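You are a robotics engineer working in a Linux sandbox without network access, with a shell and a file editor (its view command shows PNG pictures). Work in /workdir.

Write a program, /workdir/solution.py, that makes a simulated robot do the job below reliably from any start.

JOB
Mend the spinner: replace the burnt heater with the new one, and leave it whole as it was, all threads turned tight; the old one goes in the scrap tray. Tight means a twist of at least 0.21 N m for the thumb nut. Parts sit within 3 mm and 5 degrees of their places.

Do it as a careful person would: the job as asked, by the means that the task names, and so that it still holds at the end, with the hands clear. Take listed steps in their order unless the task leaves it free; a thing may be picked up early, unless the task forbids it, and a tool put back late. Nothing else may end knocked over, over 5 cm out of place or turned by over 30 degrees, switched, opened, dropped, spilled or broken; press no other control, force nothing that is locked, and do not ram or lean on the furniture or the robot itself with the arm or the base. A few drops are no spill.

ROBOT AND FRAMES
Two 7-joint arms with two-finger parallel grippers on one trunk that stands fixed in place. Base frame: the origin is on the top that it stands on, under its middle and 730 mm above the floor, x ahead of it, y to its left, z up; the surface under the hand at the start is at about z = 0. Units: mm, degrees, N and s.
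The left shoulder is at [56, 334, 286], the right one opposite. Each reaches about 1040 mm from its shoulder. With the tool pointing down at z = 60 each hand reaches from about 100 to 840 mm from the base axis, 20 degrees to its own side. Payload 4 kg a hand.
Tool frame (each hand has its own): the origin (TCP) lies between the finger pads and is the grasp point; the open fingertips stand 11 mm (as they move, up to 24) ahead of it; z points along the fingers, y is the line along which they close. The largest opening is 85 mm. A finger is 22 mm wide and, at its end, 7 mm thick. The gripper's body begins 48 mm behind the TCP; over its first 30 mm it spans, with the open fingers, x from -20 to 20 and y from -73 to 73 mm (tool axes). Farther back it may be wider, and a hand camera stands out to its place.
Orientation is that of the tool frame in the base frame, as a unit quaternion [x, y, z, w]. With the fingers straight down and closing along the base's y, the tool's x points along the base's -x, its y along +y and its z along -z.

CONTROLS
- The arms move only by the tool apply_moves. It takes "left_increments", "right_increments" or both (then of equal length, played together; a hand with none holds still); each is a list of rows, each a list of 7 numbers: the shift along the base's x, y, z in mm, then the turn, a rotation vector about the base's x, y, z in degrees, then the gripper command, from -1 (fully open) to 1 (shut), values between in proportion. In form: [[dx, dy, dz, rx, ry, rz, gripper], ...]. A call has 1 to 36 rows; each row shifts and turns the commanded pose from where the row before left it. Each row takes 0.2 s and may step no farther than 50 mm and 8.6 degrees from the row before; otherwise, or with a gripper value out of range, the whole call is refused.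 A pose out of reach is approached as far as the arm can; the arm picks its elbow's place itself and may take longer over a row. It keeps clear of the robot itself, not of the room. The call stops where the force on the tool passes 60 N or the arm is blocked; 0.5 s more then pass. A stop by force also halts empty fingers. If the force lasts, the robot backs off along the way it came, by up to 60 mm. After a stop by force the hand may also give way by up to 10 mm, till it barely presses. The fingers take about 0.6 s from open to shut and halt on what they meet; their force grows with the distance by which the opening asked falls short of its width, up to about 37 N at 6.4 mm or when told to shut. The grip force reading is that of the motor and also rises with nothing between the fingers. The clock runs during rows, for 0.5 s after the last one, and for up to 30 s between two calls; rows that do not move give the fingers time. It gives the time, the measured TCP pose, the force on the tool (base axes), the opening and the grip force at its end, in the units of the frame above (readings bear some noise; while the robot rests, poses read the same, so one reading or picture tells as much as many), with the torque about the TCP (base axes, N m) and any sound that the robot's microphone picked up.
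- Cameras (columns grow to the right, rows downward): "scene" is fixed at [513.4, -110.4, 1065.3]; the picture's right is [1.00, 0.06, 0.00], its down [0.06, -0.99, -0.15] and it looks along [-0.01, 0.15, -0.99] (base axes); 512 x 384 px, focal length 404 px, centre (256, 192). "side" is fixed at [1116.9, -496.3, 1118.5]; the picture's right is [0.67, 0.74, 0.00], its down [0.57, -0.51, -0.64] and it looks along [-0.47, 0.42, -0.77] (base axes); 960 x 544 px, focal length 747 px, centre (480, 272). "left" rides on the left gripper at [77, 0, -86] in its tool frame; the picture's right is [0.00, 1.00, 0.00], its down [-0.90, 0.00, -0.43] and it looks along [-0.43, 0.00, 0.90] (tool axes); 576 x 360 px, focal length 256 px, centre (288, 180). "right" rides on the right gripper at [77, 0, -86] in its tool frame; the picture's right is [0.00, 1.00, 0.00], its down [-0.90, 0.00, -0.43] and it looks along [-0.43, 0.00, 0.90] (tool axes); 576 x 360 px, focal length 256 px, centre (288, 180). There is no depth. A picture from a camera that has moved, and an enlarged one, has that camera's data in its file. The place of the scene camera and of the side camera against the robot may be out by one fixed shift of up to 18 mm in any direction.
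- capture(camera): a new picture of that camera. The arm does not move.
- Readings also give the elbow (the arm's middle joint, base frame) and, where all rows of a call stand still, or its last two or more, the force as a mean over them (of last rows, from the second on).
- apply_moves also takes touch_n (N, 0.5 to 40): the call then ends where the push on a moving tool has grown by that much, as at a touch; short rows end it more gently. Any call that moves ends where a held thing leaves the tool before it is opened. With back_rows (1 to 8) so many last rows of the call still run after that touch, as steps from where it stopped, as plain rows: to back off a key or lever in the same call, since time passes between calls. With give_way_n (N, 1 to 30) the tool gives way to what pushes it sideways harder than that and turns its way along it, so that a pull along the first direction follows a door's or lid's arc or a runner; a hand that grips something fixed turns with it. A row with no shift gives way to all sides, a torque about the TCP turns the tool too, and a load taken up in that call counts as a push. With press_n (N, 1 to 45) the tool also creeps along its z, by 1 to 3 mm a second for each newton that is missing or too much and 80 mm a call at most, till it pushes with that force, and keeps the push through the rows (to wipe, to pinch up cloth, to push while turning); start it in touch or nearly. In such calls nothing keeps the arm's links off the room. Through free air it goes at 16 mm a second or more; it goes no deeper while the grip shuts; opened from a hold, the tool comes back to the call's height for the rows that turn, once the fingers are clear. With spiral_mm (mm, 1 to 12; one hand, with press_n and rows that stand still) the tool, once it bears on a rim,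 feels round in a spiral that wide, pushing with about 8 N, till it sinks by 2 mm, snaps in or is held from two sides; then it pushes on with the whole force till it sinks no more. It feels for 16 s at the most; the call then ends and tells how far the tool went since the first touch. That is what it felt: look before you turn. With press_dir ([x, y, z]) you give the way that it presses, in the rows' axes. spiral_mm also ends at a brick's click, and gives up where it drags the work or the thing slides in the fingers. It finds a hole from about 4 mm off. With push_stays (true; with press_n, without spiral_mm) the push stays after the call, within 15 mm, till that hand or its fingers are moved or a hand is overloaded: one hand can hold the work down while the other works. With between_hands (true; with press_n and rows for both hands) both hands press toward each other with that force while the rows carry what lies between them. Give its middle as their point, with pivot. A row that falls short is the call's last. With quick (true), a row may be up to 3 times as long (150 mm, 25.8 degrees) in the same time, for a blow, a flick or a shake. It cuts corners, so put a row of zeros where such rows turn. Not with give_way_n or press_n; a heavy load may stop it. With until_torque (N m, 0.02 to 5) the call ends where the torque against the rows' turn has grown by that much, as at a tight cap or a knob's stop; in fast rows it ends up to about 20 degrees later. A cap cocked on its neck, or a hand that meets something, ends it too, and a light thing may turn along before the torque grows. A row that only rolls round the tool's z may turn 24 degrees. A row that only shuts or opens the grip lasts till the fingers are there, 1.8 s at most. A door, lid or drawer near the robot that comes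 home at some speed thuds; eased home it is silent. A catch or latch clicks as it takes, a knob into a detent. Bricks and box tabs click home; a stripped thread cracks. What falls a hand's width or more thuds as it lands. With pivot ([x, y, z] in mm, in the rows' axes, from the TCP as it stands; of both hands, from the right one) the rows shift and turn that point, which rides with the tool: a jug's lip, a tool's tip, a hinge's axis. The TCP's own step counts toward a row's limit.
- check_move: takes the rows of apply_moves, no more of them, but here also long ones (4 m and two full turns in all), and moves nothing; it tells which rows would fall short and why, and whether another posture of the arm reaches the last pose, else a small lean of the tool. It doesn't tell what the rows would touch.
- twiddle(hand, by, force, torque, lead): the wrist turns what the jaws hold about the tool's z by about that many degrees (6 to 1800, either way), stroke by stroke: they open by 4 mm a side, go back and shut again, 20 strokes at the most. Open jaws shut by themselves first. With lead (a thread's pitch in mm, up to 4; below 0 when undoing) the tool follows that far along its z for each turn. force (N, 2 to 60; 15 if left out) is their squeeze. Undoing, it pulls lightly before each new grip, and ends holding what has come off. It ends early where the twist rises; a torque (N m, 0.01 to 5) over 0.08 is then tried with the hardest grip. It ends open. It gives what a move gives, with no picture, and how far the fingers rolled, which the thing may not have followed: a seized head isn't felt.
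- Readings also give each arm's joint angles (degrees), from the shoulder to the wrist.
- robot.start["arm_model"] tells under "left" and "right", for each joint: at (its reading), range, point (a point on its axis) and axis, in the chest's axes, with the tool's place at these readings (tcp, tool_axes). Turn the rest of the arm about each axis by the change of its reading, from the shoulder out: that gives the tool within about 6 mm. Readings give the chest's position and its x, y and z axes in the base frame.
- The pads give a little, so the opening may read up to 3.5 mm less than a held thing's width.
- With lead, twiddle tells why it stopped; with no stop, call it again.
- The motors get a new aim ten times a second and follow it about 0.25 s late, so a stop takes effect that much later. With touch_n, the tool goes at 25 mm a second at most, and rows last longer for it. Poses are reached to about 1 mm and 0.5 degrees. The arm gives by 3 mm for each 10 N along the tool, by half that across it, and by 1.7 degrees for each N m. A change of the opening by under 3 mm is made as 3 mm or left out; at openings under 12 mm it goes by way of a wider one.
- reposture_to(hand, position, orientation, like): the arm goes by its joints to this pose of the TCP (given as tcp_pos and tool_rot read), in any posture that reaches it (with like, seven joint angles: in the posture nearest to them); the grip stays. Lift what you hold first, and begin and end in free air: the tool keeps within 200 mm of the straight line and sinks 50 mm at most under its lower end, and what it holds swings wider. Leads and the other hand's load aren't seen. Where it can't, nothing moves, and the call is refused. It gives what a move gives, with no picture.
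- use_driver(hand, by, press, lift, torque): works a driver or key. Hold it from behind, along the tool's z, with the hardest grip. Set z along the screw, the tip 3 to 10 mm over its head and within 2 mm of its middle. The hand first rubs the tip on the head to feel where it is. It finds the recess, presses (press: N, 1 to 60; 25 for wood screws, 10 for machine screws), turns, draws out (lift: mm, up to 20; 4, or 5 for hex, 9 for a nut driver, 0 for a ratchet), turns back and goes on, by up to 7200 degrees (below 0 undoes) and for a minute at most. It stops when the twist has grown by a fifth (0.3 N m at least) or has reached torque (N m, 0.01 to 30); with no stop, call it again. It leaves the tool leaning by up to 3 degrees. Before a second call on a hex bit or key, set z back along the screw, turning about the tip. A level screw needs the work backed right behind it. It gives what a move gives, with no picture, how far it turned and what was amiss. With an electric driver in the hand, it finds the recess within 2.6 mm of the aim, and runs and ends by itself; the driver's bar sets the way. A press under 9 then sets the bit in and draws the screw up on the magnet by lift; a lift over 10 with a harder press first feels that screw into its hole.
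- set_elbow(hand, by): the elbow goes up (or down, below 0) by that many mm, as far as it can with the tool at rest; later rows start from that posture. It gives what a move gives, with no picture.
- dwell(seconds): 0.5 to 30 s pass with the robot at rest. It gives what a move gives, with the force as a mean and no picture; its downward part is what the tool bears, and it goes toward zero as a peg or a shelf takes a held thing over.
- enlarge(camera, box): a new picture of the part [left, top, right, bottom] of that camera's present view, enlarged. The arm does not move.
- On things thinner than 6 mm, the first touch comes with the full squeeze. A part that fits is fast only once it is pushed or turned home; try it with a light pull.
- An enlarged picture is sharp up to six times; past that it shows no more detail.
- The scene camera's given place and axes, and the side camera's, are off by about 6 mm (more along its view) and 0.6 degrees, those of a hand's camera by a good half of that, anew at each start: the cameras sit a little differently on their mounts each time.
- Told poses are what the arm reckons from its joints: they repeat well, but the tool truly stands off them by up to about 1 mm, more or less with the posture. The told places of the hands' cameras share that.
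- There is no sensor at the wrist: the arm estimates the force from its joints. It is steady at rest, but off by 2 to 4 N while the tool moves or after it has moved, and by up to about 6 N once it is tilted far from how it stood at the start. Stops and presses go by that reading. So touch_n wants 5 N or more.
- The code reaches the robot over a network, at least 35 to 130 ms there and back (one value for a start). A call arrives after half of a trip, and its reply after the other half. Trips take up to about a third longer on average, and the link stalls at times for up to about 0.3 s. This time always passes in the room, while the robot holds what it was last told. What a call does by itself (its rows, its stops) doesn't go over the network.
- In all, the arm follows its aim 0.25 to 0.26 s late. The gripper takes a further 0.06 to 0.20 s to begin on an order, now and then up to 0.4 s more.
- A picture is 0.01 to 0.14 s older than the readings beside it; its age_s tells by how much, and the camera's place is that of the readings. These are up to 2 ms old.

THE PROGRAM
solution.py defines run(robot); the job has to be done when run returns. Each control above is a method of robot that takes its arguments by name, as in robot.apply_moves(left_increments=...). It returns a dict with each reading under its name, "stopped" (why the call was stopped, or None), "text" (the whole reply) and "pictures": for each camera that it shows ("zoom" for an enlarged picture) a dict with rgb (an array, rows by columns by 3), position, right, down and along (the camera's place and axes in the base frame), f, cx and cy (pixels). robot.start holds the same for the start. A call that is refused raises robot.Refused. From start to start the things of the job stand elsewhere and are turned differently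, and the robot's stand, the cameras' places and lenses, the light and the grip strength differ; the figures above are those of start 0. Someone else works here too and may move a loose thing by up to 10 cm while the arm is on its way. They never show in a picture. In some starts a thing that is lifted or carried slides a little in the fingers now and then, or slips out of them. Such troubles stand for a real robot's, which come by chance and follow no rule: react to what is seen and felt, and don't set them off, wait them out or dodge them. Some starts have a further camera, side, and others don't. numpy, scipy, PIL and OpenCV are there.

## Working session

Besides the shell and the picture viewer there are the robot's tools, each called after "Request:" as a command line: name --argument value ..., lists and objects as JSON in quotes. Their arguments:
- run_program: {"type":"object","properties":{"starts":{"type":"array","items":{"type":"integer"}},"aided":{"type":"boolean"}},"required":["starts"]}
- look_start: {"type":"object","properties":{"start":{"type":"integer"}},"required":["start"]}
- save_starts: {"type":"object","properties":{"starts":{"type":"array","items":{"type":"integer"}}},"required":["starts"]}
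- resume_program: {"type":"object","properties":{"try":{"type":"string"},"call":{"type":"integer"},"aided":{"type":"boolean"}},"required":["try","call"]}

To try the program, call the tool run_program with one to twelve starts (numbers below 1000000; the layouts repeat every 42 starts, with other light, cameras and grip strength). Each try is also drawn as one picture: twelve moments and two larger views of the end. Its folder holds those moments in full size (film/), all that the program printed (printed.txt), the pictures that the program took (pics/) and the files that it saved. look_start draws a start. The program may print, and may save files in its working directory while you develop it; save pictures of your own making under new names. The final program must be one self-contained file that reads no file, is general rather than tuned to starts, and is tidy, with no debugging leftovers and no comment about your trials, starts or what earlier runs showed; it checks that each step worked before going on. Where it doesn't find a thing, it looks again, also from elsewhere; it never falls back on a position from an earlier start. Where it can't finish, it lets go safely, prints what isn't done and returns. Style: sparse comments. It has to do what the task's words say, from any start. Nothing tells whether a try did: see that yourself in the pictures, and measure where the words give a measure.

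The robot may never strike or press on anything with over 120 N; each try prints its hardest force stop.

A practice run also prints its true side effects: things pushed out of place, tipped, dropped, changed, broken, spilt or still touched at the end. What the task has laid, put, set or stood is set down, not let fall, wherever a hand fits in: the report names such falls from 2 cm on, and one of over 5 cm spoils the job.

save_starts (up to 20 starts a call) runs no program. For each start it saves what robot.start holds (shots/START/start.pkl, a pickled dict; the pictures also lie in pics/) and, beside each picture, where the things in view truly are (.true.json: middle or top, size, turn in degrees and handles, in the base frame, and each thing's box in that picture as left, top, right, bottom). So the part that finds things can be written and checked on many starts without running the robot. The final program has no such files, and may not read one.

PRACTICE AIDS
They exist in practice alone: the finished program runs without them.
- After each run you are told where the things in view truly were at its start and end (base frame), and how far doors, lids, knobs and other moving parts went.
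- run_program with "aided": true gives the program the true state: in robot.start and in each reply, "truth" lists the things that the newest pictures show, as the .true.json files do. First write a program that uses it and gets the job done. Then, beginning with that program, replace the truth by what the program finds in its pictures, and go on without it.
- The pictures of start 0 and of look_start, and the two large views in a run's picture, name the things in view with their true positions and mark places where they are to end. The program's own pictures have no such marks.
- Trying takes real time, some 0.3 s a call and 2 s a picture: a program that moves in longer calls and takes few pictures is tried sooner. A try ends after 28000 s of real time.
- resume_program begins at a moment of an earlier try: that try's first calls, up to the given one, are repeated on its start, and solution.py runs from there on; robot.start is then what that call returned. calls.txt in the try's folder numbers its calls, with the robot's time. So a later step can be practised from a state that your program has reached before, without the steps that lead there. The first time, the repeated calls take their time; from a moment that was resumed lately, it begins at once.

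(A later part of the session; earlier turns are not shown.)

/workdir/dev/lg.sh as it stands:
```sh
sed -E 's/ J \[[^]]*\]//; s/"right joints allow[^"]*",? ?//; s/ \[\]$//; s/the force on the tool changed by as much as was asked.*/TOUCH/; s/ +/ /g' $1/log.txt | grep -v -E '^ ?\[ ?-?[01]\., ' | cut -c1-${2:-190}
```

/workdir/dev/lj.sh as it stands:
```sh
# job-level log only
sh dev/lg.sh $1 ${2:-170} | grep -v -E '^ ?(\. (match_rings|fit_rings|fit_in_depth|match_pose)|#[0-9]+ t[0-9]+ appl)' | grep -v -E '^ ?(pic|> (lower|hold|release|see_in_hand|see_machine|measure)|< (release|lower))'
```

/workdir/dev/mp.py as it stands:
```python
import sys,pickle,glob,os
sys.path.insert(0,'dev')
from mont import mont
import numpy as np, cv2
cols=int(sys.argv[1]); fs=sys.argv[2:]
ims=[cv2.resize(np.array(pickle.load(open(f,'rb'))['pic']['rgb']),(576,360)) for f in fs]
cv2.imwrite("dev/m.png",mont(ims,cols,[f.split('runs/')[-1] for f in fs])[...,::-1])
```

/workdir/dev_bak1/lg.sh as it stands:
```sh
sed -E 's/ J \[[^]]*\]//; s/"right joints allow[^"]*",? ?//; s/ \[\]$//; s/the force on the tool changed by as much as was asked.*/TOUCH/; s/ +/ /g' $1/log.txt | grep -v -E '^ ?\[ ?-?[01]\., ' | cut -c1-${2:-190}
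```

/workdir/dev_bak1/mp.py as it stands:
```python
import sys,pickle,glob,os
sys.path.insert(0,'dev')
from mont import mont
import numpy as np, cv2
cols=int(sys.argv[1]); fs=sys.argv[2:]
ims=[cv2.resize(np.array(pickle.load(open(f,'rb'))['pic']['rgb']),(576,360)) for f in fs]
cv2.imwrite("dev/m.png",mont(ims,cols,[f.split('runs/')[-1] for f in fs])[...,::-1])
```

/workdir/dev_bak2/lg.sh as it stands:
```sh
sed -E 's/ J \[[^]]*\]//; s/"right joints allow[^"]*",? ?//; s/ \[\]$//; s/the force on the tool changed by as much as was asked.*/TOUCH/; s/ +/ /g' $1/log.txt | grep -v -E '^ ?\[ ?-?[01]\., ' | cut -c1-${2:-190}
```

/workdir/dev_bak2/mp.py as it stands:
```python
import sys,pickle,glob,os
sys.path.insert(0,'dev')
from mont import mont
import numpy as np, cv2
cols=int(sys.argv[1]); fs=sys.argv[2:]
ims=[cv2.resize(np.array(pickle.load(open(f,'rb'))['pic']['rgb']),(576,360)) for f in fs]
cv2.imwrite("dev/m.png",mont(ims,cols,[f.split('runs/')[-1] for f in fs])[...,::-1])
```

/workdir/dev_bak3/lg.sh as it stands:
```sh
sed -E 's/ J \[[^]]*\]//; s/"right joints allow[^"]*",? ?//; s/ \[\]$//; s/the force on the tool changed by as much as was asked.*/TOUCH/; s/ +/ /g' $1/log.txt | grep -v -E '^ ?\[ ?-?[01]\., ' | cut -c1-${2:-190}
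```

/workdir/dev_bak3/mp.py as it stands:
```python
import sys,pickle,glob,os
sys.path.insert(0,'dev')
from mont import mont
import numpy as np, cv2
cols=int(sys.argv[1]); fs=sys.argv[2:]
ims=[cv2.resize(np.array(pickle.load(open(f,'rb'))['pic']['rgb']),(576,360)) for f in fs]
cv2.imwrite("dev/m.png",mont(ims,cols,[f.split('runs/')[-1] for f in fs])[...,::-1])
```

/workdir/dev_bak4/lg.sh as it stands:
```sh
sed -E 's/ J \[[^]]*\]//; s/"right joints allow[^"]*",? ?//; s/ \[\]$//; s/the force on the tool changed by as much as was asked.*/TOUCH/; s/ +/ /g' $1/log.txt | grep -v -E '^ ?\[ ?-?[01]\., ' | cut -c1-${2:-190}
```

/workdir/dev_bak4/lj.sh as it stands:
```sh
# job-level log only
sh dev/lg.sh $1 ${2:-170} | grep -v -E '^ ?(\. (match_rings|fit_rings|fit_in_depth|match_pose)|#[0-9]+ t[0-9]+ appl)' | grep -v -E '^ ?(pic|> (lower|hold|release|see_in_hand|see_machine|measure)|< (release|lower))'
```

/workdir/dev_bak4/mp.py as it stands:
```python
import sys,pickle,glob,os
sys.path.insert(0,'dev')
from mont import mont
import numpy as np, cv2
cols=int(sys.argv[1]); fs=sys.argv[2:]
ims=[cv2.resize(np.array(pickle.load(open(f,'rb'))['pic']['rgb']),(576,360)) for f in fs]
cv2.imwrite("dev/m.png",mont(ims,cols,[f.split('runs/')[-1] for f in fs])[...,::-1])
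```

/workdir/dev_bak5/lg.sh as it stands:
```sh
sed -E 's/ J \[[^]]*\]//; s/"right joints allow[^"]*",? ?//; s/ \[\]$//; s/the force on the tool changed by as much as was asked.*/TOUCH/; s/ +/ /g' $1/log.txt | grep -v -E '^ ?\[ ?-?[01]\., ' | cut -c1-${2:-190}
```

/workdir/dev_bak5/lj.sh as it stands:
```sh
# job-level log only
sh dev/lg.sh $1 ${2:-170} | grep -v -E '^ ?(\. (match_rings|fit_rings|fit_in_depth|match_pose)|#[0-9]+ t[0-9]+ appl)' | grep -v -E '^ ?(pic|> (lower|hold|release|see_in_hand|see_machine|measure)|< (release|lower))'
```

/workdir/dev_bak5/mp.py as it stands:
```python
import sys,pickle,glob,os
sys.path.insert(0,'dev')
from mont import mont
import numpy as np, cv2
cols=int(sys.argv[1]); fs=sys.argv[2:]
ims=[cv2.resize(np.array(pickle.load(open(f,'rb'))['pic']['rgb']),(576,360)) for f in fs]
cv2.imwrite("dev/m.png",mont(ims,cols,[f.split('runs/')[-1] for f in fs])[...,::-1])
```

View /workdir/dev/m.png

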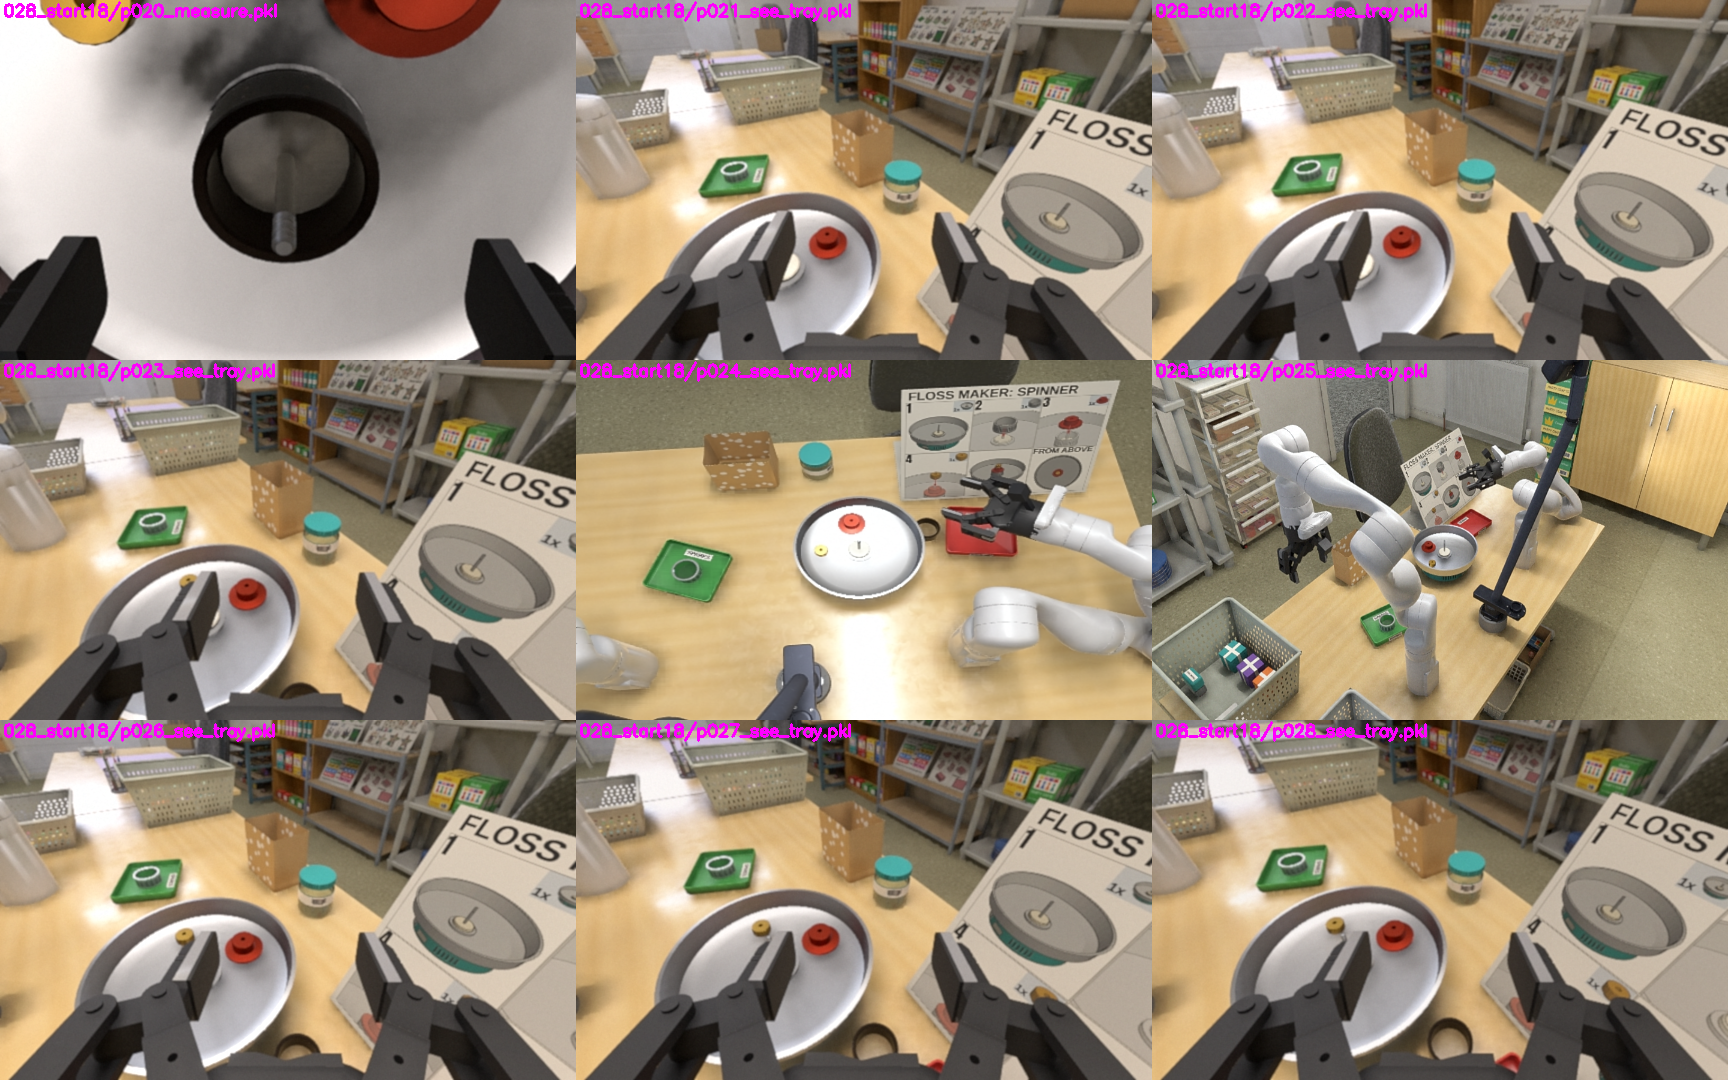

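```bash
cd /workdir && sh dev/lj.sh runs/028_start32 170 | sed -n '/DROP burnt/,/DROP new/p' | cut -c1-170 | head -70; echo ......; sh dev/lg.sh runs/028_start32 170 | sed -n '/> fasten/,$p' | grep -v -E '\. (match|fit_)' | head -90
```

```text
 !!DROP burnt heater tray [ 561.5 -324.8 139.7] 88.0
 !!EXC set_down Slipped('the burnt heater slipped out of the fingers')
 !!EXC scrap_old Slipped('the burnt heater slipped out of the fingers')
 > scrap_old
 > is_scrapped
 > see_tray scrap tray
 . find_tray [ 573.9 -326.4 4. ] 0.95
 < see_tray (([ 573.9, -326.4, 4. ]), 'TRUE', ([ 574., -328., 11.]))
 > locate burnt heater
 < measure (None, 'TRUE', (([ 551., -221., 37.]), 27, 'age', 0))
 > edge_match burnt heater <<run_path>.View object at 0x7f4533547ed0> [ 561.4 -324.9 30. ] 120
 < edge_match (([ 550.4, -214.9, 30. ]), '0.34', '90')
 > edge_match burnt heater <<run_path>.View object at 0x7f4533547ed0> [ 550.4 -214.9 30. ] 30
 < edge_match (([ 555.4, -206.9, 30. ]), '0.16', '70')
 < measure_on_edge (None, 'TRUE', [([ 551., -221., 24.]), 27, -180.0])
 > edge_match burnt heater <<run_path>.View object at 0x7f454a503c50> [ 561.4 -324.9 30. ] 150
 < edge_match (([ 550.4, -218.9, 30. ]), '0.32', '105')
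 . triangulate [ 551. -216.9 31.3]
 < measure ((([ 551. , -216.9, 31.3]), 'tilt 27.2'), 'TRUE', (([ 551., -221., 37.]), 27, 'age', 0))
 < locate 
 < is_scrapped False
 > see_tray scrap tray
 . find_tray [ 574.5 -326.1 4. ] 0.94
 < see_tray (([ 574.5, -326.1, 4. ]), 'TRUE', ([ 574., -328., 11.]))
 > pick burnt heater 0
 > locate burnt heater False
 . triangulate [ 551.1 -216.8 31.7]
 < measure ((([ 551.1, -216.8, 31.7]), 'tilt 27.3'), 'TRUE', (([ 551., -221., 37.]), 27, 'age', 0))
 < locate 
 > take burnt heater Rotation.from_matrix(array([[ 1. , 0. , -0. ],
 [-0. , 0.9, 0.5],
 [ 0. , -0.5, 0.9]])) -92.0197858761367 0
 < take False
 > locate burnt heater True
 . triangulate [ 551.2 -216.4 32.8]
 < measure ((([ 551.2, -216.4, 32.8]), 'tilt 27.1'), 'TRUE', (([ 551., -221., 37.]), 27, 'age', 0))
 < locate 
 > take burnt heater Rotation.from_matrix(array([[ 1. , -0. , 0. ],
 [-0. , 0.9, 0.5],
 [-0. , -0.5, 0.9]])) -91.98320013165434 0
 < take False
 > locate burnt heater True
 . triangulate [ 552.1 -215.6 35.1]
 < measure ((([ 552.1, -215.6, 35.1]), 'tilt 23.0'), 'TRUE', (([ 551., -221., 37.]), 27, 'age', 0))
 < locate 
 > take burnt heater Rotation.from_matrix(array([[ 1. , -0. , 0.2],
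 [-0. , 0.9, 0.3],
 [-0.2, -0.3, 0.9]])) -136.9124322564417 0
 < hold (False, (([-0.5, -0. , 0.2]), (0.0)))
 < take False
 > locate burnt heater True
 !!MOVED scrap tray [ 574. -328. 11.] [ 570. -323. 4.]
 . triangulate [ 552.7 -214.4 35.5]
 < measure ((([ 552.7, -214.4, 35.5]), 'tilt 28.8'), 'TRUE', (([ 552., -220., 38.]), 29, 'age', 0))
 < locate 
 > take burnt heater Rotation.from_matrix(array([[ 1. , 0. , 0. ],
 [-0.1, 0.9, 0.5],
 [-0. , -0.5, 0.9]])) -226.79220325813307 0
 < hold (False, (([-0.5, -0. , 0.2]), (0.0)))
 < take False
 > locate burnt heater True
 !!MOVED scrap tray [ 570. -323. 11.] [ 577. -320. 4.]
 . triangulate [ 550.3 -212.7 36.8]
 < measure ((([ 550.3, -212.7, 36.8]), 'tilt 29.3'), 'TRUE', (([ 551., -219., 38.]), 29, 'age', 0))
 < locate 
 > take burnt heater Rotation.from_matrix(array([[ 1. , 0. , -0.1],
 [ 0. , 0.9, 0.5],
 [ 0.1, -0.5, 0.9]])) -91.54203577442237 0
 < take False
 > locate burnt heater True
......
 > fasten
 > assemble thumb nut
 > pick thumb nut 0
 > locate thumb nut False
 #497 t1197 appl 1[0. 0. 0. 0. 0. 0.] g-1.00 -> [316.1, -186.5, 157.8] F [0.6, -1.2, 2.2] Mz 0.02 w 85.2 0.1 ['hardest press of base, trunk or arm so far: 72 N', 'stops s
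 > measure thumb nut [ 331.4 -112.7 66. ]
 #498 t1198 appl 1[0. 0. 2.4 0. 0. 0. ] g-1.00 -> [315.9, -186.5, 159.9] F [0.3, -1.6, 1.5] Mz -0.01 w 85.2 0.1 ['hardest press of base, trunk or arm so far: 72 N', 'stop
 #499 t1199 appl 5[108.8 37.4 0. 0. 0. 39.3] g-1.00 -> [423.8, -149.2, 159.4] F [-4.3, -1.7, 0.8] Mz -0.07 w 85.2 0.0 ['hardest press of base, trunk or arm so far: 72 N',
 pic 102 {'camera': 'right', 'box': [74, 114, 245, 221]}
 #502 t1202 appl 3[-93.9 36.1 0.2 0. 0. 0.1] g-1.00 -> [330.4, -112.7, 160.0] F [1.5, 1.4, -1.0] Mz 0.01 w 85.2 0.1 ['hardest press of base, trunk or arm so far: 72 N', '
 #503 t1204 appl 5[ 0.1 0. -42.7 0. 0. 0. ] g-1.00 {'touch_n': 12} -> [330.5, -112.8, 117.5] F [-1.4, -4.2, 3.0] Mz 0.09 w 85.2 0.0 ['hardest press of base, trunk or arm 
 pic 103 {'camera': 'right', 'box': [182, 127, 393, 260]}
 . triangulate [ 331.5 -112.4 66.4]
 . triangulate [ 331.5 -112.4 66.4]
 < measure ((([ 331.6, -112.3, 66. ]), 'tilt 0.0'), 'TRUE', (([ 332. , -112. , 66.5]), 0, 'age', 0))
 < locate 
 > take thumb nut Rotation.from_matrix(array([[1., 0., 0.],
 #506 t1207 appl 1[0. 0. 0. 0. 0. 0.] g-0.07 -> [330.5, -112.9, 117.3] F [-1.0, -3.7, 2.8] Mz 0.1 w 45.2 0.1 ['hardest press of base, trunk or arm so far: 72 N', 'stops s
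 #507 t1208 appl 1[ 1.1 0.6 -2.3 0. 0. -0.1] g-0.07 -> [331.2, -112.0, 115.1] F [-1.4, -2.0, 0.7] Mz 0.11 w 45.2 0.0 ['hardest press of base, trunk or arm so far: 72 N', 
 #508 t1210 appl 9[ 0.1 -0.1 -40. 0. 0. 0. ] g-0.07 {'touch_n': 8} -> [331.1, -112.5, 75.0] F [-0.7, 0.7, 0.6] Mz 0.08 w 45.2 0.0 ['hardest press of base, trunk or arm so
 > hold thumb nut [ 331.6 -112.3 66. ]
 #509 t1211 appl 1[0. 0. 0. 0. 0. 0.] g1.00 -> [331.2, -112.5, 75.1] F [-0.8, 0.8, 0.5] Mz 0.08 w 27.6 41.2 ['hardest press of base, trunk or arm so far: 72 N', 'stops so
 < hold (True, (([0.3, 0. , 9.1]), (0.0)))
 #510 t1214 appl 9[ 0.1 0. 45. 0. 0. 0. ] g1.00 {'touch_n': 14} -> [331.5, -112.5, 120.4] F [1.3, -1.4, -1.4] Mz -0.03 w 27.6 40.7 ['hardest press of base, trunk or arm s
 < take True
 < pick None
 > fit_on 128.0
 #511 t1214 appl 1[ 0. 0. 39.9 0. 0. 0. ] g1.00 -> [331.3, -112.7, 160.1] F [-1.8, 1.1, 1.2] Mz -0.04 w 27.6 40.6 ['hardest press of base, trunk or arm so far: 72 N', 'st
 #512 t1216 appl 5[-17. -74.6 0. 0. 0. -39.4] g1.00 -> [314.9, -187.6, 160.4] F [-1.0, -1.1, 0.2] Mz -0.1 w 27.6 41.5 ['hardest press of base, trunk or arm so far: 72 N',
 > see_machine
 pic 104 {'camera': 'right'}
 < see_machine (([ 314.8, -187.2, 0. ]), '', 'TRUE', ([ 315., -187., 58.]))
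 > see_in_hand
 pic 105 {'camera': 'right', 'box': [175, 165, 400, 306]}
 < see_in_hand (True, ([-0.1, 0.1, 9.2]), '0.0', 'TRUE', (([0. , 0.6, 9.4]), (0, 'age', 0)))
 #517 t1220 appl 2[ 0.2 0.1 -13.9 0. 0. 0. ] g1.00 -> [314.2, -187.0, 145.6] F [-0.8, -0.9, 1.0] Mz 0.04 w 27.6 40.9 ['hardest press of base, trunk or arm so far: 72 N', 
 > lower [ 314.8 -187.2 128. ]
 #518 t1221 appl 4[ 0.1 0. -16.9 0. 0. 0. ] g1.00 {'touch_n': 6} -> [314.7, -187.0, 137.2] F [0.0, -1.3, 2.9] Mz 0.06 w 27.6 41.1 ['hardest press of base, trunk or arm so
 < lower 0.007077011838134695
 > release
 #519 t1222 appl 1[0. 0. 0. 0. 0. 0.] g-0.02 -> [314.6, -187.0, 137.2] F [0.2, -1.2, 2.4] Mz 0.07 w 43.6 0.0 ['hardest press of base, trunk or arm so far: 72 N', 'stops s
 #520 t1223 appl 3[ 0. 0. 45. 0. 0. 0.] g-0.02 -> [315.2, -187.5, 182.1] F [0.8, -1.5, 0.4] Mz -0.01 w 43.6 0.1 ['hardest press of base, trunk or arm so far: 72 N', 'stop
 < release None
 < fit_on True
 > is_seated thumb nut 128.0
 > locate thumb nut
 #521 t1225 appl 1[0. 0. 0. 0. 0. 0.] g-1.00 -> [315.2, -187.3, 181.8] F [0.7, -1.5, 0.5] Mz 0.0 w 85.2 0.1 ['hardest press of base, trunk or arm so far: 72 N', 'stops so
 > measure thumb nut [ 314.8 -187.2 128. ]
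 #522 t1226 appl 3[-49. 87.2 17.8 0.4 0. -0.3] g-1.00 -> [265.7, -99.5, 199.7] F [-0.1, 0.7, -0.7] Mz -0.01 w 85.2 0.0 ['hardest press of base, trunk or arm so far: 72 N'
 pic 106 {'camera': 'right', 'box': [335, 120, 526, 239]}
 #525 t1229 appl 3[ 49.9 -85. -16.7 0. 0. 0.3] g-1.00 -> [316.2, -184.8, 183.7] F [-0.7, -0.1, 1.3] Mz -0.04 w 85.2 0.0 ['hardest press of base, trunk or arm so far: 72 N
 pic 107 {'camera': 'right', 'box': [182, 128, 393, 260]}
 . triangulate [ 315.2 -186.9 128.9]
 . triangulate [ 315.2 -186.9 128.9]
 < measure ((([ 314.6, -187.3, 128. ]), 'tilt 0.0'), 'TRUE', (([ 315. , -187. , 128.5]), 0, 'age', 0))
 < locate 
 < is_seated True
 < assemble True
 > tighten
 #528 t1232 appl 1[0. 0. 0. 0. 0. 0.] g0.02 -> [316.2, -184.6, 183.6] F [-0.1, -1.2, 0.0] Mz -0.05 w 41.6 0.0 ['hardest press of base, trunk or arm so far: 72 N', 'stops 
 #529 t1235 appl 18[ -1.1 -2.3 -14.3 0. 0. 149.7] g0.02 -> [312.4, -184.6, 174.5] F [1.2, -1.2, -0.1] Mz -0.03 w 41.6 0.1 ['right hand out of reach, approached as far as 
 #530 t1236 appl 1[0. 0. 0. 0. 0. 0.] g-1.00 -> [312.8, -184.7, 174.9] F [0.9, -0.9, -0.3] Mz -0.05 w 85.2 0.0 ['hardest press of base, trunk or arm so far: 72 N', 'stops
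 #531 t1237 appl 1[ 0. 0. -14.5 0. 0. 0. ] g-1.00 -> [312.2, -184.9, 160.0] F [-0.4, -0.1, 2.5] Mz -0.01 w 85.2 0.2 ['hardest press of base, trunk or arm so far: 72 N', '
 > see_machine
 pic 108 {'camera': 'right'}
 < see_machine (([ 314.5, -187. , 0. ]), '', 'TRUE', ([ 315., -187., 58.]))
 #534 t1239 appl 1[0. 0. 0. 0. 0. 0.] g0.02 -> [312.2, -185.0, 160.2] F [-0.3, 0.0, 2.6] Mz -0.01 w 41.6 0.1 ['hardest press of base, trunk or arm so far: 72 N', 'stops s
 #535 t1240 appl 8[ 2.1 -2.3 9. 0.2 0.1 60. ] g0.02 -> [311.6, -184.8, 160.3] F [0.1, -0.4, 0.9] Mz 0.0 w 41.6 0.1 ['right hand out of reach, approached as far as the arm
 #536 t1241 appl 1[0. 0. 0. 0. 0. 0.] g-1.00 -> [311.7, -184.8, 160.3] F [0.1, -0.4, 1.0] Mz 0.01 w 84.8 0.1 ['hardest press of base, trunk or arm so far: 72 N', 'stops s
 #537 t1242 appl 1[ 0. 0. -0.3 0. 0. 0. ] g-1.00 -> [311.7, -184.8, 160.3] F [0.1, -0.4, 0.9] Mz 0.0 w 84.8 0.0 ['hardest press of base, trunk or arm so far: 72 N', 'stop
 > see_machine
 pic 109 {'camera': 'right'}
 < see_machine (([ 314.5, -187. , 0. ]), '', 'TRUE', ([ 315., -187., 58.]))
 #540 t1245 appl 1[0. 0. 0. 0. 0. 0.] g0.02 -> [311.7, -184.8, 160.3] F [0.1, -0.4, 0.9] Mz -0.01 w 41.2 0.0 ['hardest press of base, trunk or arm so far: 72 N', 'stops s
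 #541 t1246 appl 8[ 2.9 -2.2 8.9 0.1 0.2 59.1] g0.02 -> [311.7, -184.8, 160.3] F [0.1, -0.4, 0.9] Mz 0.01 w 41.2 0.0 ['right hand out of reach, approached as far as the a
 #542 t1247 appl 1[0. 0. 0. 0. 0. 0.] g-1.00 -> [311.3, -184.4, 160.1] F [-0.2, -1.0, 0.6] Mz -0.08 w 84.8 0.0 ['hardest press of base, trunk or arm so far: 72 N', 'stops
 #543 t1248 appl 1[ 0. 0. -0.3 0. 0. 0. ] g-1.00 -> [311.3, -184.4, 160.1] F [-0.1, -1.0, 0.7] Mz -0.06 w 84.8 0.0 ['hardest press of base, trunk or arm so far: 72 N', 's
 > see_machine
 pic 110 {'camera': 'right'}
 < see_machine (([ 314.8, -186.9, 0. ]), '', 'TRUE', ([ 315., -187., 58.]))
 #546 t1251 appl 1[0. 0. 0. 0. 0. 0.] g0.02 -> [311.3, -184.4, 160.1] F [-0.2, -1.0, 0.7] Mz -0.07 w 41.2 0.0 ['hardest press of base, trunk or arm so far: 72 N', 'stops 
 #547 t1251 appl 8[ 3.2 -2.2 9. 0.1 0.2 59.1] g0.02 -> [309.8, -184.4, 159.9] F [0.2, -1.7, 0.1] Mz -0.05 w 41.2 0.0 ['right hand out of reach, approached as far as the a
 #548 t1253 appl 1[0. 0. 0. 0. 0. 0.] g-1.00 -> [309.8, -184.4, 159.9] F [0.2, -1.7, 0.1] Mz -0.07 w 85.2 0.1 ['hardest press of base, trunk or arm so far: 72 N', 'stops 
 #549 t1253 appl 1[0. 0. 0.1 0. 0. 0. ] g-1.00 -> [309.8, -184.4, 159.8] F [0.1, -1.6, 0.1] Mz -0.06 w 85.2 0.1 ['hardest press of base, trunk or arm so far: 72 N', 'stop
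 > see_machine
 pic 111 {'camera': 'right'}
 < see_machine (([ 314.6, -186.9, 0. ]), '', 'TRUE', ([ 315., -187., 58.]))
 #552 t1256 appl 1[0. 0. 0. 0. 0. 0.] g0.02 -> [309.8, -184.5, 159.8] F [0.1, -1.7, 0.1] Mz -0.06 w 41.6 0.1 ['hardest press of base, trunk or arm so far: 72 N', 'stops s
 #553 t1256 appl 7[ 4.8 -2.5 9. 0.1 0.2 58.6] g0.02 -> [308.5, -184.3, 159.9] F [0.0, -0.5, 0.8] Mz -0.12 w 41.6 0.0 ['right hand out of reach, approached as far as the a
 #554 t1258 appl 1[0. 0. 0. 0. 0. 0.] g-1.00 -> [308.6, -184.3, 159.9] F [0.0, -0.5, 0.8] Mz -0.12 w 85.2 0.1 ['hardest press of base, trunk or arm so far: 72 N', 'stops 
```

```bash
cd /workdir && sh dev/lg.sh runs/028_start29 200 | sed -n '/DROP burnt/,/DROP new/p' | grep -v -E '\. (match_rings|fit_)' | head -75
```

```text
 !!DROP burnt heater tray [ 609.3 -374.3 140.1] 88.0
 #121 t279 appl 1[0. 0. 0. 0. 0. 0.] g-1.00 -> [609.1, -374.7, 140.5] F [1.8, -1.8, 2.5] Mz 0.42 w 85.1 0.1 ['heard: thud']
 #122 t280 appl 3[ 0. 0. 119.9 0. 0. 0. ] g-1.00 -> [609.0, -373.7, 259.6] F [1.5, -1.9, 2.4] Mz 0.36 w 85.1 0.1
 #123 t285 appl 12[ 0. 0. 0. -19.4 84.5 -35. ] g-1.00 -> [609.1, -374.2, 259.5] F [0.0, -1.0, 1.9] Mz -0.02 w 85.1 0.0
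 #124 t286 appl 1[0. 0. 0. 0. 0. 0.] g1.00 -> [609.1, -374.4, 259.1] F [-0.3, -1.2, 1.9] Mz 0.0 w 0.0 32.3
 #125 t288 appl 1[0. 0. 0. 0. 0. 0.] g-0.68 -> [609.1, -374.4, 259.1] F [-0.5, -1.0, 1.7] Mz -0.02 w 72.4 0.1
 !!EXC set_down Slipped('the burnt heater slipped out of the fingers')
 !!EXC scrap_old Slipped('the burnt heater slipped out of the fingers')
 > scrap_old
 > is_scrapped
 > see_tray scrap tray
 #127 t292 appl 2[-46.3 -2. 24.2 0. 0. -0.6] g-0.68 -> [562.3, -375.9, 283.8] F [0.4, 1.6, 1.4] Mz 0.06 w 72.4 0.0
 pic 21 {'camera': 'right'}
 . find_tray [ 605.9 -377.6 4. ] 0.89
 < see_tray (([ 605.9, -377.6, 4. ]), 'TRUE', ([ 603., -380., 11.]))
 pic 22 {'camera': 'right', 'box': [176, 17, 393, 153]}
 > locate burnt heater
 #132 t295 appl 1[0. 0. 0. 0. 0. 0.] g-1.00 -> [562.4, -375.7, 283.2] F [0.8, 1.3, 0.4] Mz 0.05 w 85.1 0.2
 > measure burnt heater [ 609.2 -374.2 30. ]
 #133 t297 appl 5[ 54.5 101.6 -123.9 0. 0. 0.6] g-1.00 -> [617.4, -274.7, 159.8] F [1.1, 1.4, 1.5] Mz 0.07 w 85.1 0.0
 pic 23 {'camera': 'right', 'box': [297, 87, 494, 210]}
 . match_pose 1 [ 632.2 -349.9 30. ] 0.04 tilt 0
 . match_pose 9 [ 628.5 -349.9 18. ] 0.04 tilt 0
 . match_pose 360 [ 630.2 -388.8 64.4] 0.06 tilt 48
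 #136 t314 appl 3[ -8.1 -99.6 0. 0. 0. 0. ] g-1.00 -> [608.6, -374.4, 160.3] F [1.8, 1.8, 0.8] Mz 0.13 w 85.1 0.0
 #137 t318 appl 8[ 0.1 0. -78.1 0. 0. 0. ] g-1.00 {'touch_n': 12} -> [609.3, -374.7, 81.7] F [1.7, 0.4, 1.8] Mz 0.15 w 85.1 0.0
 pic 24 {'camera': 'right', 'box': [143, 99, 426, 276]}
 . match_pose 1 [ 629.1 -362.3 30. ] 0.04 tilt 0
 . match_pose 9 [ 633.4 -354.2 66. ] 0.06 tilt 0
 . match_pose 360 [ 606.7 -371.7 56.8] 0.07 tilt 48
 < measure (None, 'TRUE', (([ 684., -345., 38.]), 30, 'age', 0))
 > measure_on_edge burnt heater [ 609.2 -374.2 30. ]
 #140 t335 appl 2[ 0. 0. 78.1 0. 0. 0. ] g-1.00 -> [610.2, -374.5, 158.8] F [0.8, 0.3, 1.6] Mz 0.15 w 85.1 0.1
 #141 t336 appl 4[-33.2 2.9 128.9 -2. -24.9 0. ] g-1.00 -> [575.4, -370.8, 288.2] F [1.0, -0.3, -0.1] Mz -0.05 w 85.1 0.2
 pic 25 {'camera': 'right', 'box': [109, 64, 464, 286]}
 > edge_match burnt heater <<run_path>.View object at 0x7fd425b77ed0> [ 609.2 -374.2 30. ] 120
 < edge_match (([ 689.2, -341.2, 30. ]), '0.29', '45')
 #144 t342 appl 3[80.1 30.7 0.1 0. 0. 3.6] g-1.00 -> [656.3, -341.3, 289.6] F [0.2, 0.3, 0.2] Mz -0.13 w 85.1 0.0
 pic 26 {'camera': 'right', 'box': [208, 127, 364, 224]}
 > edge_match burnt heater <<run_path>.View object at 0x7fd425b77ed0> [ 689.2 -341.2 30. ] 30
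 < edge_match (([ 682.2, -345.2, 30. ]), '0.16', '15')
 < measure_on_edge (None, 'TRUE', [([ 684., -345., 25.]), 30, -10.0])
 #147 t346 appl 4[-47. -33.4 -58.8 1.2 25. -3.6] g-1.00 -> [609.4, -373.4, 229.8] F [0.1, 1.0, 1.3] Mz 0.16 w 85.1 0.0
 pic 27 {'camera': 'right'}
 > edge_match burnt heater <<run_path>.View object at 0x7fd43cb93c50> [ 609.2 -374.2 30. ] 150
 < edge_match (([ 508.2, -251.2, 77. ]), '0.20', '60')
 > measure burnt heater [ 689.4 -339.3 30. ]
 #150 t352 appl 5[ 81.7 134.7 -70. 0. 0. 3.7] g-1.00 -> [691.8, -238.4, 161.2] F [-0.1, -0.8, 3.6] Mz 0.17 w 85.6 1.0
 !!MOVED floss maker leaflet [ 688. -183. 133.] [ 698. -173. 133.]
 pic 28 {'camera': 'right', 'box': [297, 86, 494, 210]}
 . match_pose 1 [ 688.2 -342.4 30. ] 0.40 tilt 0
 . match_pose 9 [ 688.2 -342.4 30. ] 0.40 tilt 0
 . match_pose 360 [ 688. -342.4 32.4] 0.65 tilt 36
 #153 t372 appl 8[ -2.1 -102. -0.3 0. 0. 59.9] g-1.00 -> [689.1, -341.0, 160.0] F [-0.1, 0.3, 0.8] Mz -0.01 w 85.1 0.1
 #154 t375 appl 8[ 0. 0. -71.9 0. 0. 0. ] g-1.00 {'touch_n': 12} -> [689.0, -341.0, 87.8] F [0.8, 0.5, 1.6] Mz 0.33 w 85.1 0.1
 pic 29 {'camera': 'right', 'box': [143, 99, 426, 276]}
 . match_pose 1 [ 688.4 -340.5 35.9] 0.49 tilt 33
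 . match_pose 9 [ 686.5 -342.9 36.1] 0.37 tilt 0
 . match_pose 360 [ 688.5 -341.6 36.4] 0.56 tilt 24
 . triangulate [ 687.9 -342.5 33.1]
 < measure ((([ 687.9, -342.5, 33.1]), 'tilt 30.4'), 'TRUE', (([ 684., -345., 38.]), 30, 'age', 0))
 < locate 
 < is_scrapped False
 > see_tray scrap tray
 #157 t393 appl 2[ 0. 0. 72. 0. 0. 0.] g-1.00 -> [688.8, -341.5, 160.1] F [0.8, 0.7, 0.8] Mz 0.11 w 85.1 0.1
 #158 t396 appl 8[-123. -33. 124. 0. 0. -64.] g-1.00 -> [566.2, -374.3, 283.9] F [0.5, 0.5, 1.8] Mz 0.08 w 85.1 0.1
 pic 30 {'camera': 'right'}
 . find_tray [ 606. -377.2 4. ] 0.87
 < see_tray (([ 606. , -377.2, 4. ]), 'TRUE', ([ 603., -380., 11.]))
 > pick burnt heater 0
 > locate burnt heater False
 #161 t398 appl 1[0. 0. 0. 0. 0. 0.] g-1.00 -> [566.0, -374.3, 283.5] F [0.1, 0.5, 1.5] Mz 0.1 w 85.1 0.1
 > measure burnt heater [ 687.9 -342.5 33.1]
 #162 t399 appl 6[ 123.9 131.7 -124. 0. 0. 3.8] g-1.00 -> [690.6, -242.3, 159.8] F [1.2, -1.1, 0.9] Mz 0.06 w 85.1 0.1
 pic 31 {'camera': 'right', 'box': [297, 87, 497, 212]}
```

```bash
cd /workdir && sh dev/lg.sh runs/028_start32 150 | sed -n '/DROP burnt/,/DROP new/p' | awk '/> take/{p=1} p{print} /< take/{p=0}' | grep -v '^ *\[' | cut -c1-135 | head -60; grep -l "out of reach" runs/019*/log.txt runs/02[45]*/log.txt; grep -h "out of reach" runs/019*/log.txt runs/02[45]*/log.txt | cut -c1-420 | head -8
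```

```text
 > take burnt heater Rotation.from_matrix(array([[ 1. , 0. , -0. ],
 #166 t405 appl 1[0. 0. 0. 0. 0. 0.] g-0.73 -> [543.7, -189.3, 159.9] F [0.7, -2.6, 0.7] Mz -0.06 w 74.4 0.0
 #167 t406 appl 3[ 7.4 -33.5 -0.1 0. 0.4 20. ] g-0.73 -> [543.2, -189.8, 159.8] F [-0.3, -1.9, 1.3] Mz -0.07 w 74.4 0.1 ['right hand ou
 #168 t407 appl 1[0. 0. 0. 0. 0. 0.] g-0.73 -> [543.2, -189.6, 159.8] F [-0.3, -2.0, 1.2] Mz -0.08 w 74.4 0.1
 < take False
 > take burnt heater Rotation.from_matrix(array([[ 1. , -0. , 0. ],
 #176 t436 appl 1[0. 0. 0. 0. 0. 0.] g-0.73 -> [545.2, -188.8, 160.1] F [1.2, 1.0, 0.4] Mz 0.06 w 74.0 0.2
 #177 t436 appl 3[ 6. -33.6 0.2 0. 0. 20.4] g-0.73 -> [544.4, -189.5, 159.7] F [0.2, 1.4, 2.0] Mz 0.09 w 74.4 0.1 ['right hand out of r
 #178 t437 appl 1[0. 0. 0. 0. 0. 0.] g-0.73 -> [544.7, -189.5, 160.1] F [0.2, 1.3, 2.1] Mz 0.08 w 74.4 0.0
 < take False
 > take burnt heater Rotation.from_matrix(array([[ 1. , -0. , 0.2],
 #187 t464 appl 1[0. 0. 0. 0. 0. 0.] g-0.73 -> [548.4, -206.0, 151.1] F [-0.6, 0.5, 2.7] Mz -0.1 w 74.4 0.0
 #188 t465 appl 1[0. 0. 9. 0. 0. 0.] g-0.73 -> [547.9, -205.8, 159.4] F [-1.5, -0.3, 1.6] Mz -0.15 w 74.4 0.1
 #189 t466 appl 3[ 0.9 -13.8 0.2 0.3 0. -23.3] g-0.73 -> [548.5, -220.4, 159.4] F [-0.8, 1.5, 1.3] Mz 0.0 w 74.4 0.0
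 #190 t470 appl 9[ 0.2 0.2 -83.7 0. 0. 0. ] g-0.73 {'touch_n': 12} -> [548.8, -219.9, 76.6] F [-1.5, -0.3, 1.5] Mz -0.04 w 74.0 0.1
 #191 t473 appl 9[ 0.1 0. -40.1 0. 0. 0. ] g-0.73 {'touch_n': 8} -> [549.2, -219.6, 37.0] F [0.2, -0.4, 4.8] Mz -0.02 w 74.4 0.4
 > hold burnt heater [ 549.2 -219.7 36.2]
 #192 t474 appl 1[0. 0. 0. 0. 0. 0.] g1.00 -> [550.8, -220.2, 40.7] F [0.9, -1.2, 11.1] Mz 0.01 w 59.2 41.1
 #193 t476 appl 1[0. 0. 0. 0. 0. 0.] g-1.00 -> [550.7, -220.0, 41.0] F [-1.7, 0.1, 2.5] Mz -0.04 w 84.8 0.0
 < hold (False, (([-0.5, -0. , 0.2]), (0.0)))
 #194 t477 appl 2[ 0. 0. 45.2 0. 0. 0. ] g-1.00 -> [548.7, -220.0, 81.5] F [0.2, -0.9, 1.1] Mz -0.05 w 84.8 0.1
 < take False
 > take burnt heater Rotation.from_matrix(array([[ 1. , 0. , 0. ],
 #204 t502 appl 1[0. 0. 0. 0. 0. 0.] g-0.73 -> [548.0, -204.4, 151.6] F [-0.6, -0.6, 2.5] Mz -0.07 w 74.0 0.0
 #205 t503 appl 1[0. 0. 8.5 0. 0. 0. ] g-0.73 -> [547.6, -204.4, 159.4] F [-1.3, -1.4, 1.3] Mz -0.15 w 74.0 0.1
 #206 t506 appl 14[ 4.3 -16.2 0.2 0. -0.3 -113.2] g-0.73 -> [552.7, -220.5, 159.6] F [-0.7, -2.2, 3.3] Mz -0.04 w 74.0 0.1
 #207 t510 appl 9[ -0.2 0. -82.8 0. 0. 0. ] g-0.73 {'touch_n': 12} -> [552.4, -220.9, 76.8] F [0.5, -0.7, 3.5] Mz -0.04 w 74.0 0.1
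 #208 t512 appl 8[ 0. 0. -39.9 0. 0. 0. ] g-0.73 {'touch_n': 8} -> [552.7, -220.7, 36.8] F [0.1, -0.1, 2.4] Mz -0.02 w 74.0 0.0
 > hold burnt heater [ 552.2 -220.6 37.1]
 #209 t514 appl 1[0. 0. 0. 0. 0. 0.] g1.00 -> [552.8, -219.7, 41.3] F [0.4, -2.0, 9.0] Mz -0.05 w 58.8 40.9
 #210 t516 appl 1[0. 0. 0. 0. 0. 0.] g-1.00 -> [552.4, -219.6, 41.5] F [0.8, -2.0, 2.2] Mz -0.07 w 85.2 0.0
 < hold (False, (([-0.5, -0. , 0.2]), (0.0)))
 #211 t517 appl 2[ 0. 0. 45.6 0. 0. 0. ] g-1.00 -> [552.1, -220.1, 83.0] F [-1.6, -0.6, -0.7] Mz -0.06 w 85.2 0.1
 < take False
 > take burnt heater Rotation.from_matrix(array([[ 1. , 0. , -0.1],
 #221 t549 appl 1[0. 0. 0. 0. 0. 0.] g-0.73 -> [550.6, -212.1, 89.5] F [0.3, -1.1, 1.5] Mz 0.02 w 74.4 0.1
 #222 t550 appl 2[ 0. 0. 70.6 0. 0. 0. ] g-0.73 -> [550.8, -212.4, 160.2] F [-0.2, -0.7, 1.3] Mz 0.04 w 74.4 0.0
 #223 t555 appl 20[ 0.3 -6.7 -0.1 0. 0. 164.9] g-0.73 -> [551.1, -218.0, 159.8] F [-1.1, -0.7, 1.5] Mz 0.03 w 74.4 0.1 ['right hand out
 #224 t556 appl 1[0. 0. 0. 0. 0. 0.] g-0.73 -> [551.2, -218.0, 159.9] F [-1.3, -0.6, 0.9] Mz 0.04 w 74.4 0.1
 < take False
 > take burnt heater Rotation.from_matrix(array([[ 1. , 0. , -0.1],
 #320 t856 appl 1[0. 0. 0. 0. 0. 0.] g-0.73 -> [552.6, -213.0, 88.8] F [0.8, -0.3, 2.1] Mz 0.08 w 74.4 0.1
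 #321 t858 appl 2[ 0. 0. 71.4 0. 0. 0. ] g-0.73 -> [552.8, -213.2, 159.5] F [-0.1, -0.6, 1.0] Mz 0.06 w 74.4 0.1
 #322 t860 appl 6[ 3.1 -1.5 0.1 0. 0. -44.5] g-0.73 -> [555.9, -215.1, 160.0] F [0.6, -2.4, 2.7] Mz 0.1 w 74.4 0.1
 #323 t863 appl 8[ -0.1 0.1 -71.5 0. 0. 0. ] g-0.73 {'touch_n': 12} -> [555.5, -215.0, 87.6] F [-0.8, 0.4, 3.9] Mz 0.04 w 74.4 0.1
 #324 t866 appl 8[ 0. 0.1 -39.8 0. 0. 0. ] g-0.73 {'touch_n': 8} -> [555.5, -214.6, 48.9] F [1.1, 0.6, 0.5] Mz 0.08 w 74.4 0.0
 > hold burnt heater [ 555.7 -214.6 48.5]
 #325 t868 appl 1[0. 0. 0. 0. 0. 0.] g1.00 -> [555.8, -214.7, 50.1] F [-0.5, -0.8, 3.7] Mz 0.2 w 0.0 33.0
 #326 t869 appl 1[0. 0. 0. 0. 0. 0.] g-1.00 -> [555.6, -215.1, 48.5] F [0.4, -1.0, 1.0] Mz 0.22 w 85.2 0.1
 < hold (False, (([-0.5, -0. , 0.2]), (0.0)))
 #327 t870 appl 2[ 0. 0. 49.9 0. 0. 0. ] g-1.00 -> [555.9, -215.0, 99.2] F [-1.1, -0.5, 0.8] Mz 0.05 w 85.2 0.0
 < take False
 > take burnt heater Rotation.from_matrix(array([[ 1., 0., -0.],
 #344 t918 appl 1[0. 0. 0. 0. 0. 0.] g-0.73 -> [534.0, -325.5, 284.1] F [0.7, -2.5, 3.5] Mz 0.05 w 73.2 0.0
 #345 t920 appl 5[ 31.8 143.8 -124. 0. 0. 0.8] g-0.73 -> [566.0, -183.4, 160.8] F [-1.2, -1.6, -0.5] Mz -0.01 w 73.2 0.1
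 #346 t924 appl 9[ 0. 0.2 -87.1 0. 0. 0. ] g-0.73 {'touch_n': 12} -> [566.1, -183.0, 73.3] F [1.7, -1.8, 3.3] Mz 0.08 w 73.2 0.1
 #347 t927 appl 9[ 0. 0.1 -40.1 0. 0. 0. ] g-0.73 {'touch_n': 8} -> [565.7, -182.9, 33.7] F [-0.9, -0.3, -0.2] Mz 0.07 w 73.2 0.2
 > hold burnt heater [ 566.2 -182.6 33.1]
 #348 t928 appl 1[0. 0. 0. 0. 0. 0.] g1.00 -> [565.7, -182.9, 33.1] F [-0.3, -0.3, -0.1] Mz 0.02 w 56.0 41.1
 < hold (True, (([ 0.5, -0. , 0. ]), (0.0)))
runs/024_start14/log.txt
    #212 t403 appl 7[  0.    0.  278.8   0.    0.    0. ] g1.00  -> [587.8, -14.8, 375.6] F [-1.1, 1.0, -1.7] Mz -0.06 w 55.7 42.5 J [ 31  53   0  10   0 117 -30] ['right hand out of reach, approached as far as the arm can: row 7 (row 7: joint 6 at its end (1 is at the shoulder); short by 24.0 mm and 0.0 degrees)', "right joints allow a turn about the tool's z of: [140.0, -200.0]"]
```

```bash
cd /workdir && python3 dev/mp.py 3 $(ls runs/028_start1/p*on_edge.pkl | head -n 6) $(ls runs/028_start3/p*on_edge.pkl runs/028_start16/p*on_edge.pkl| head -n 6)
```

```text
(no output)
```

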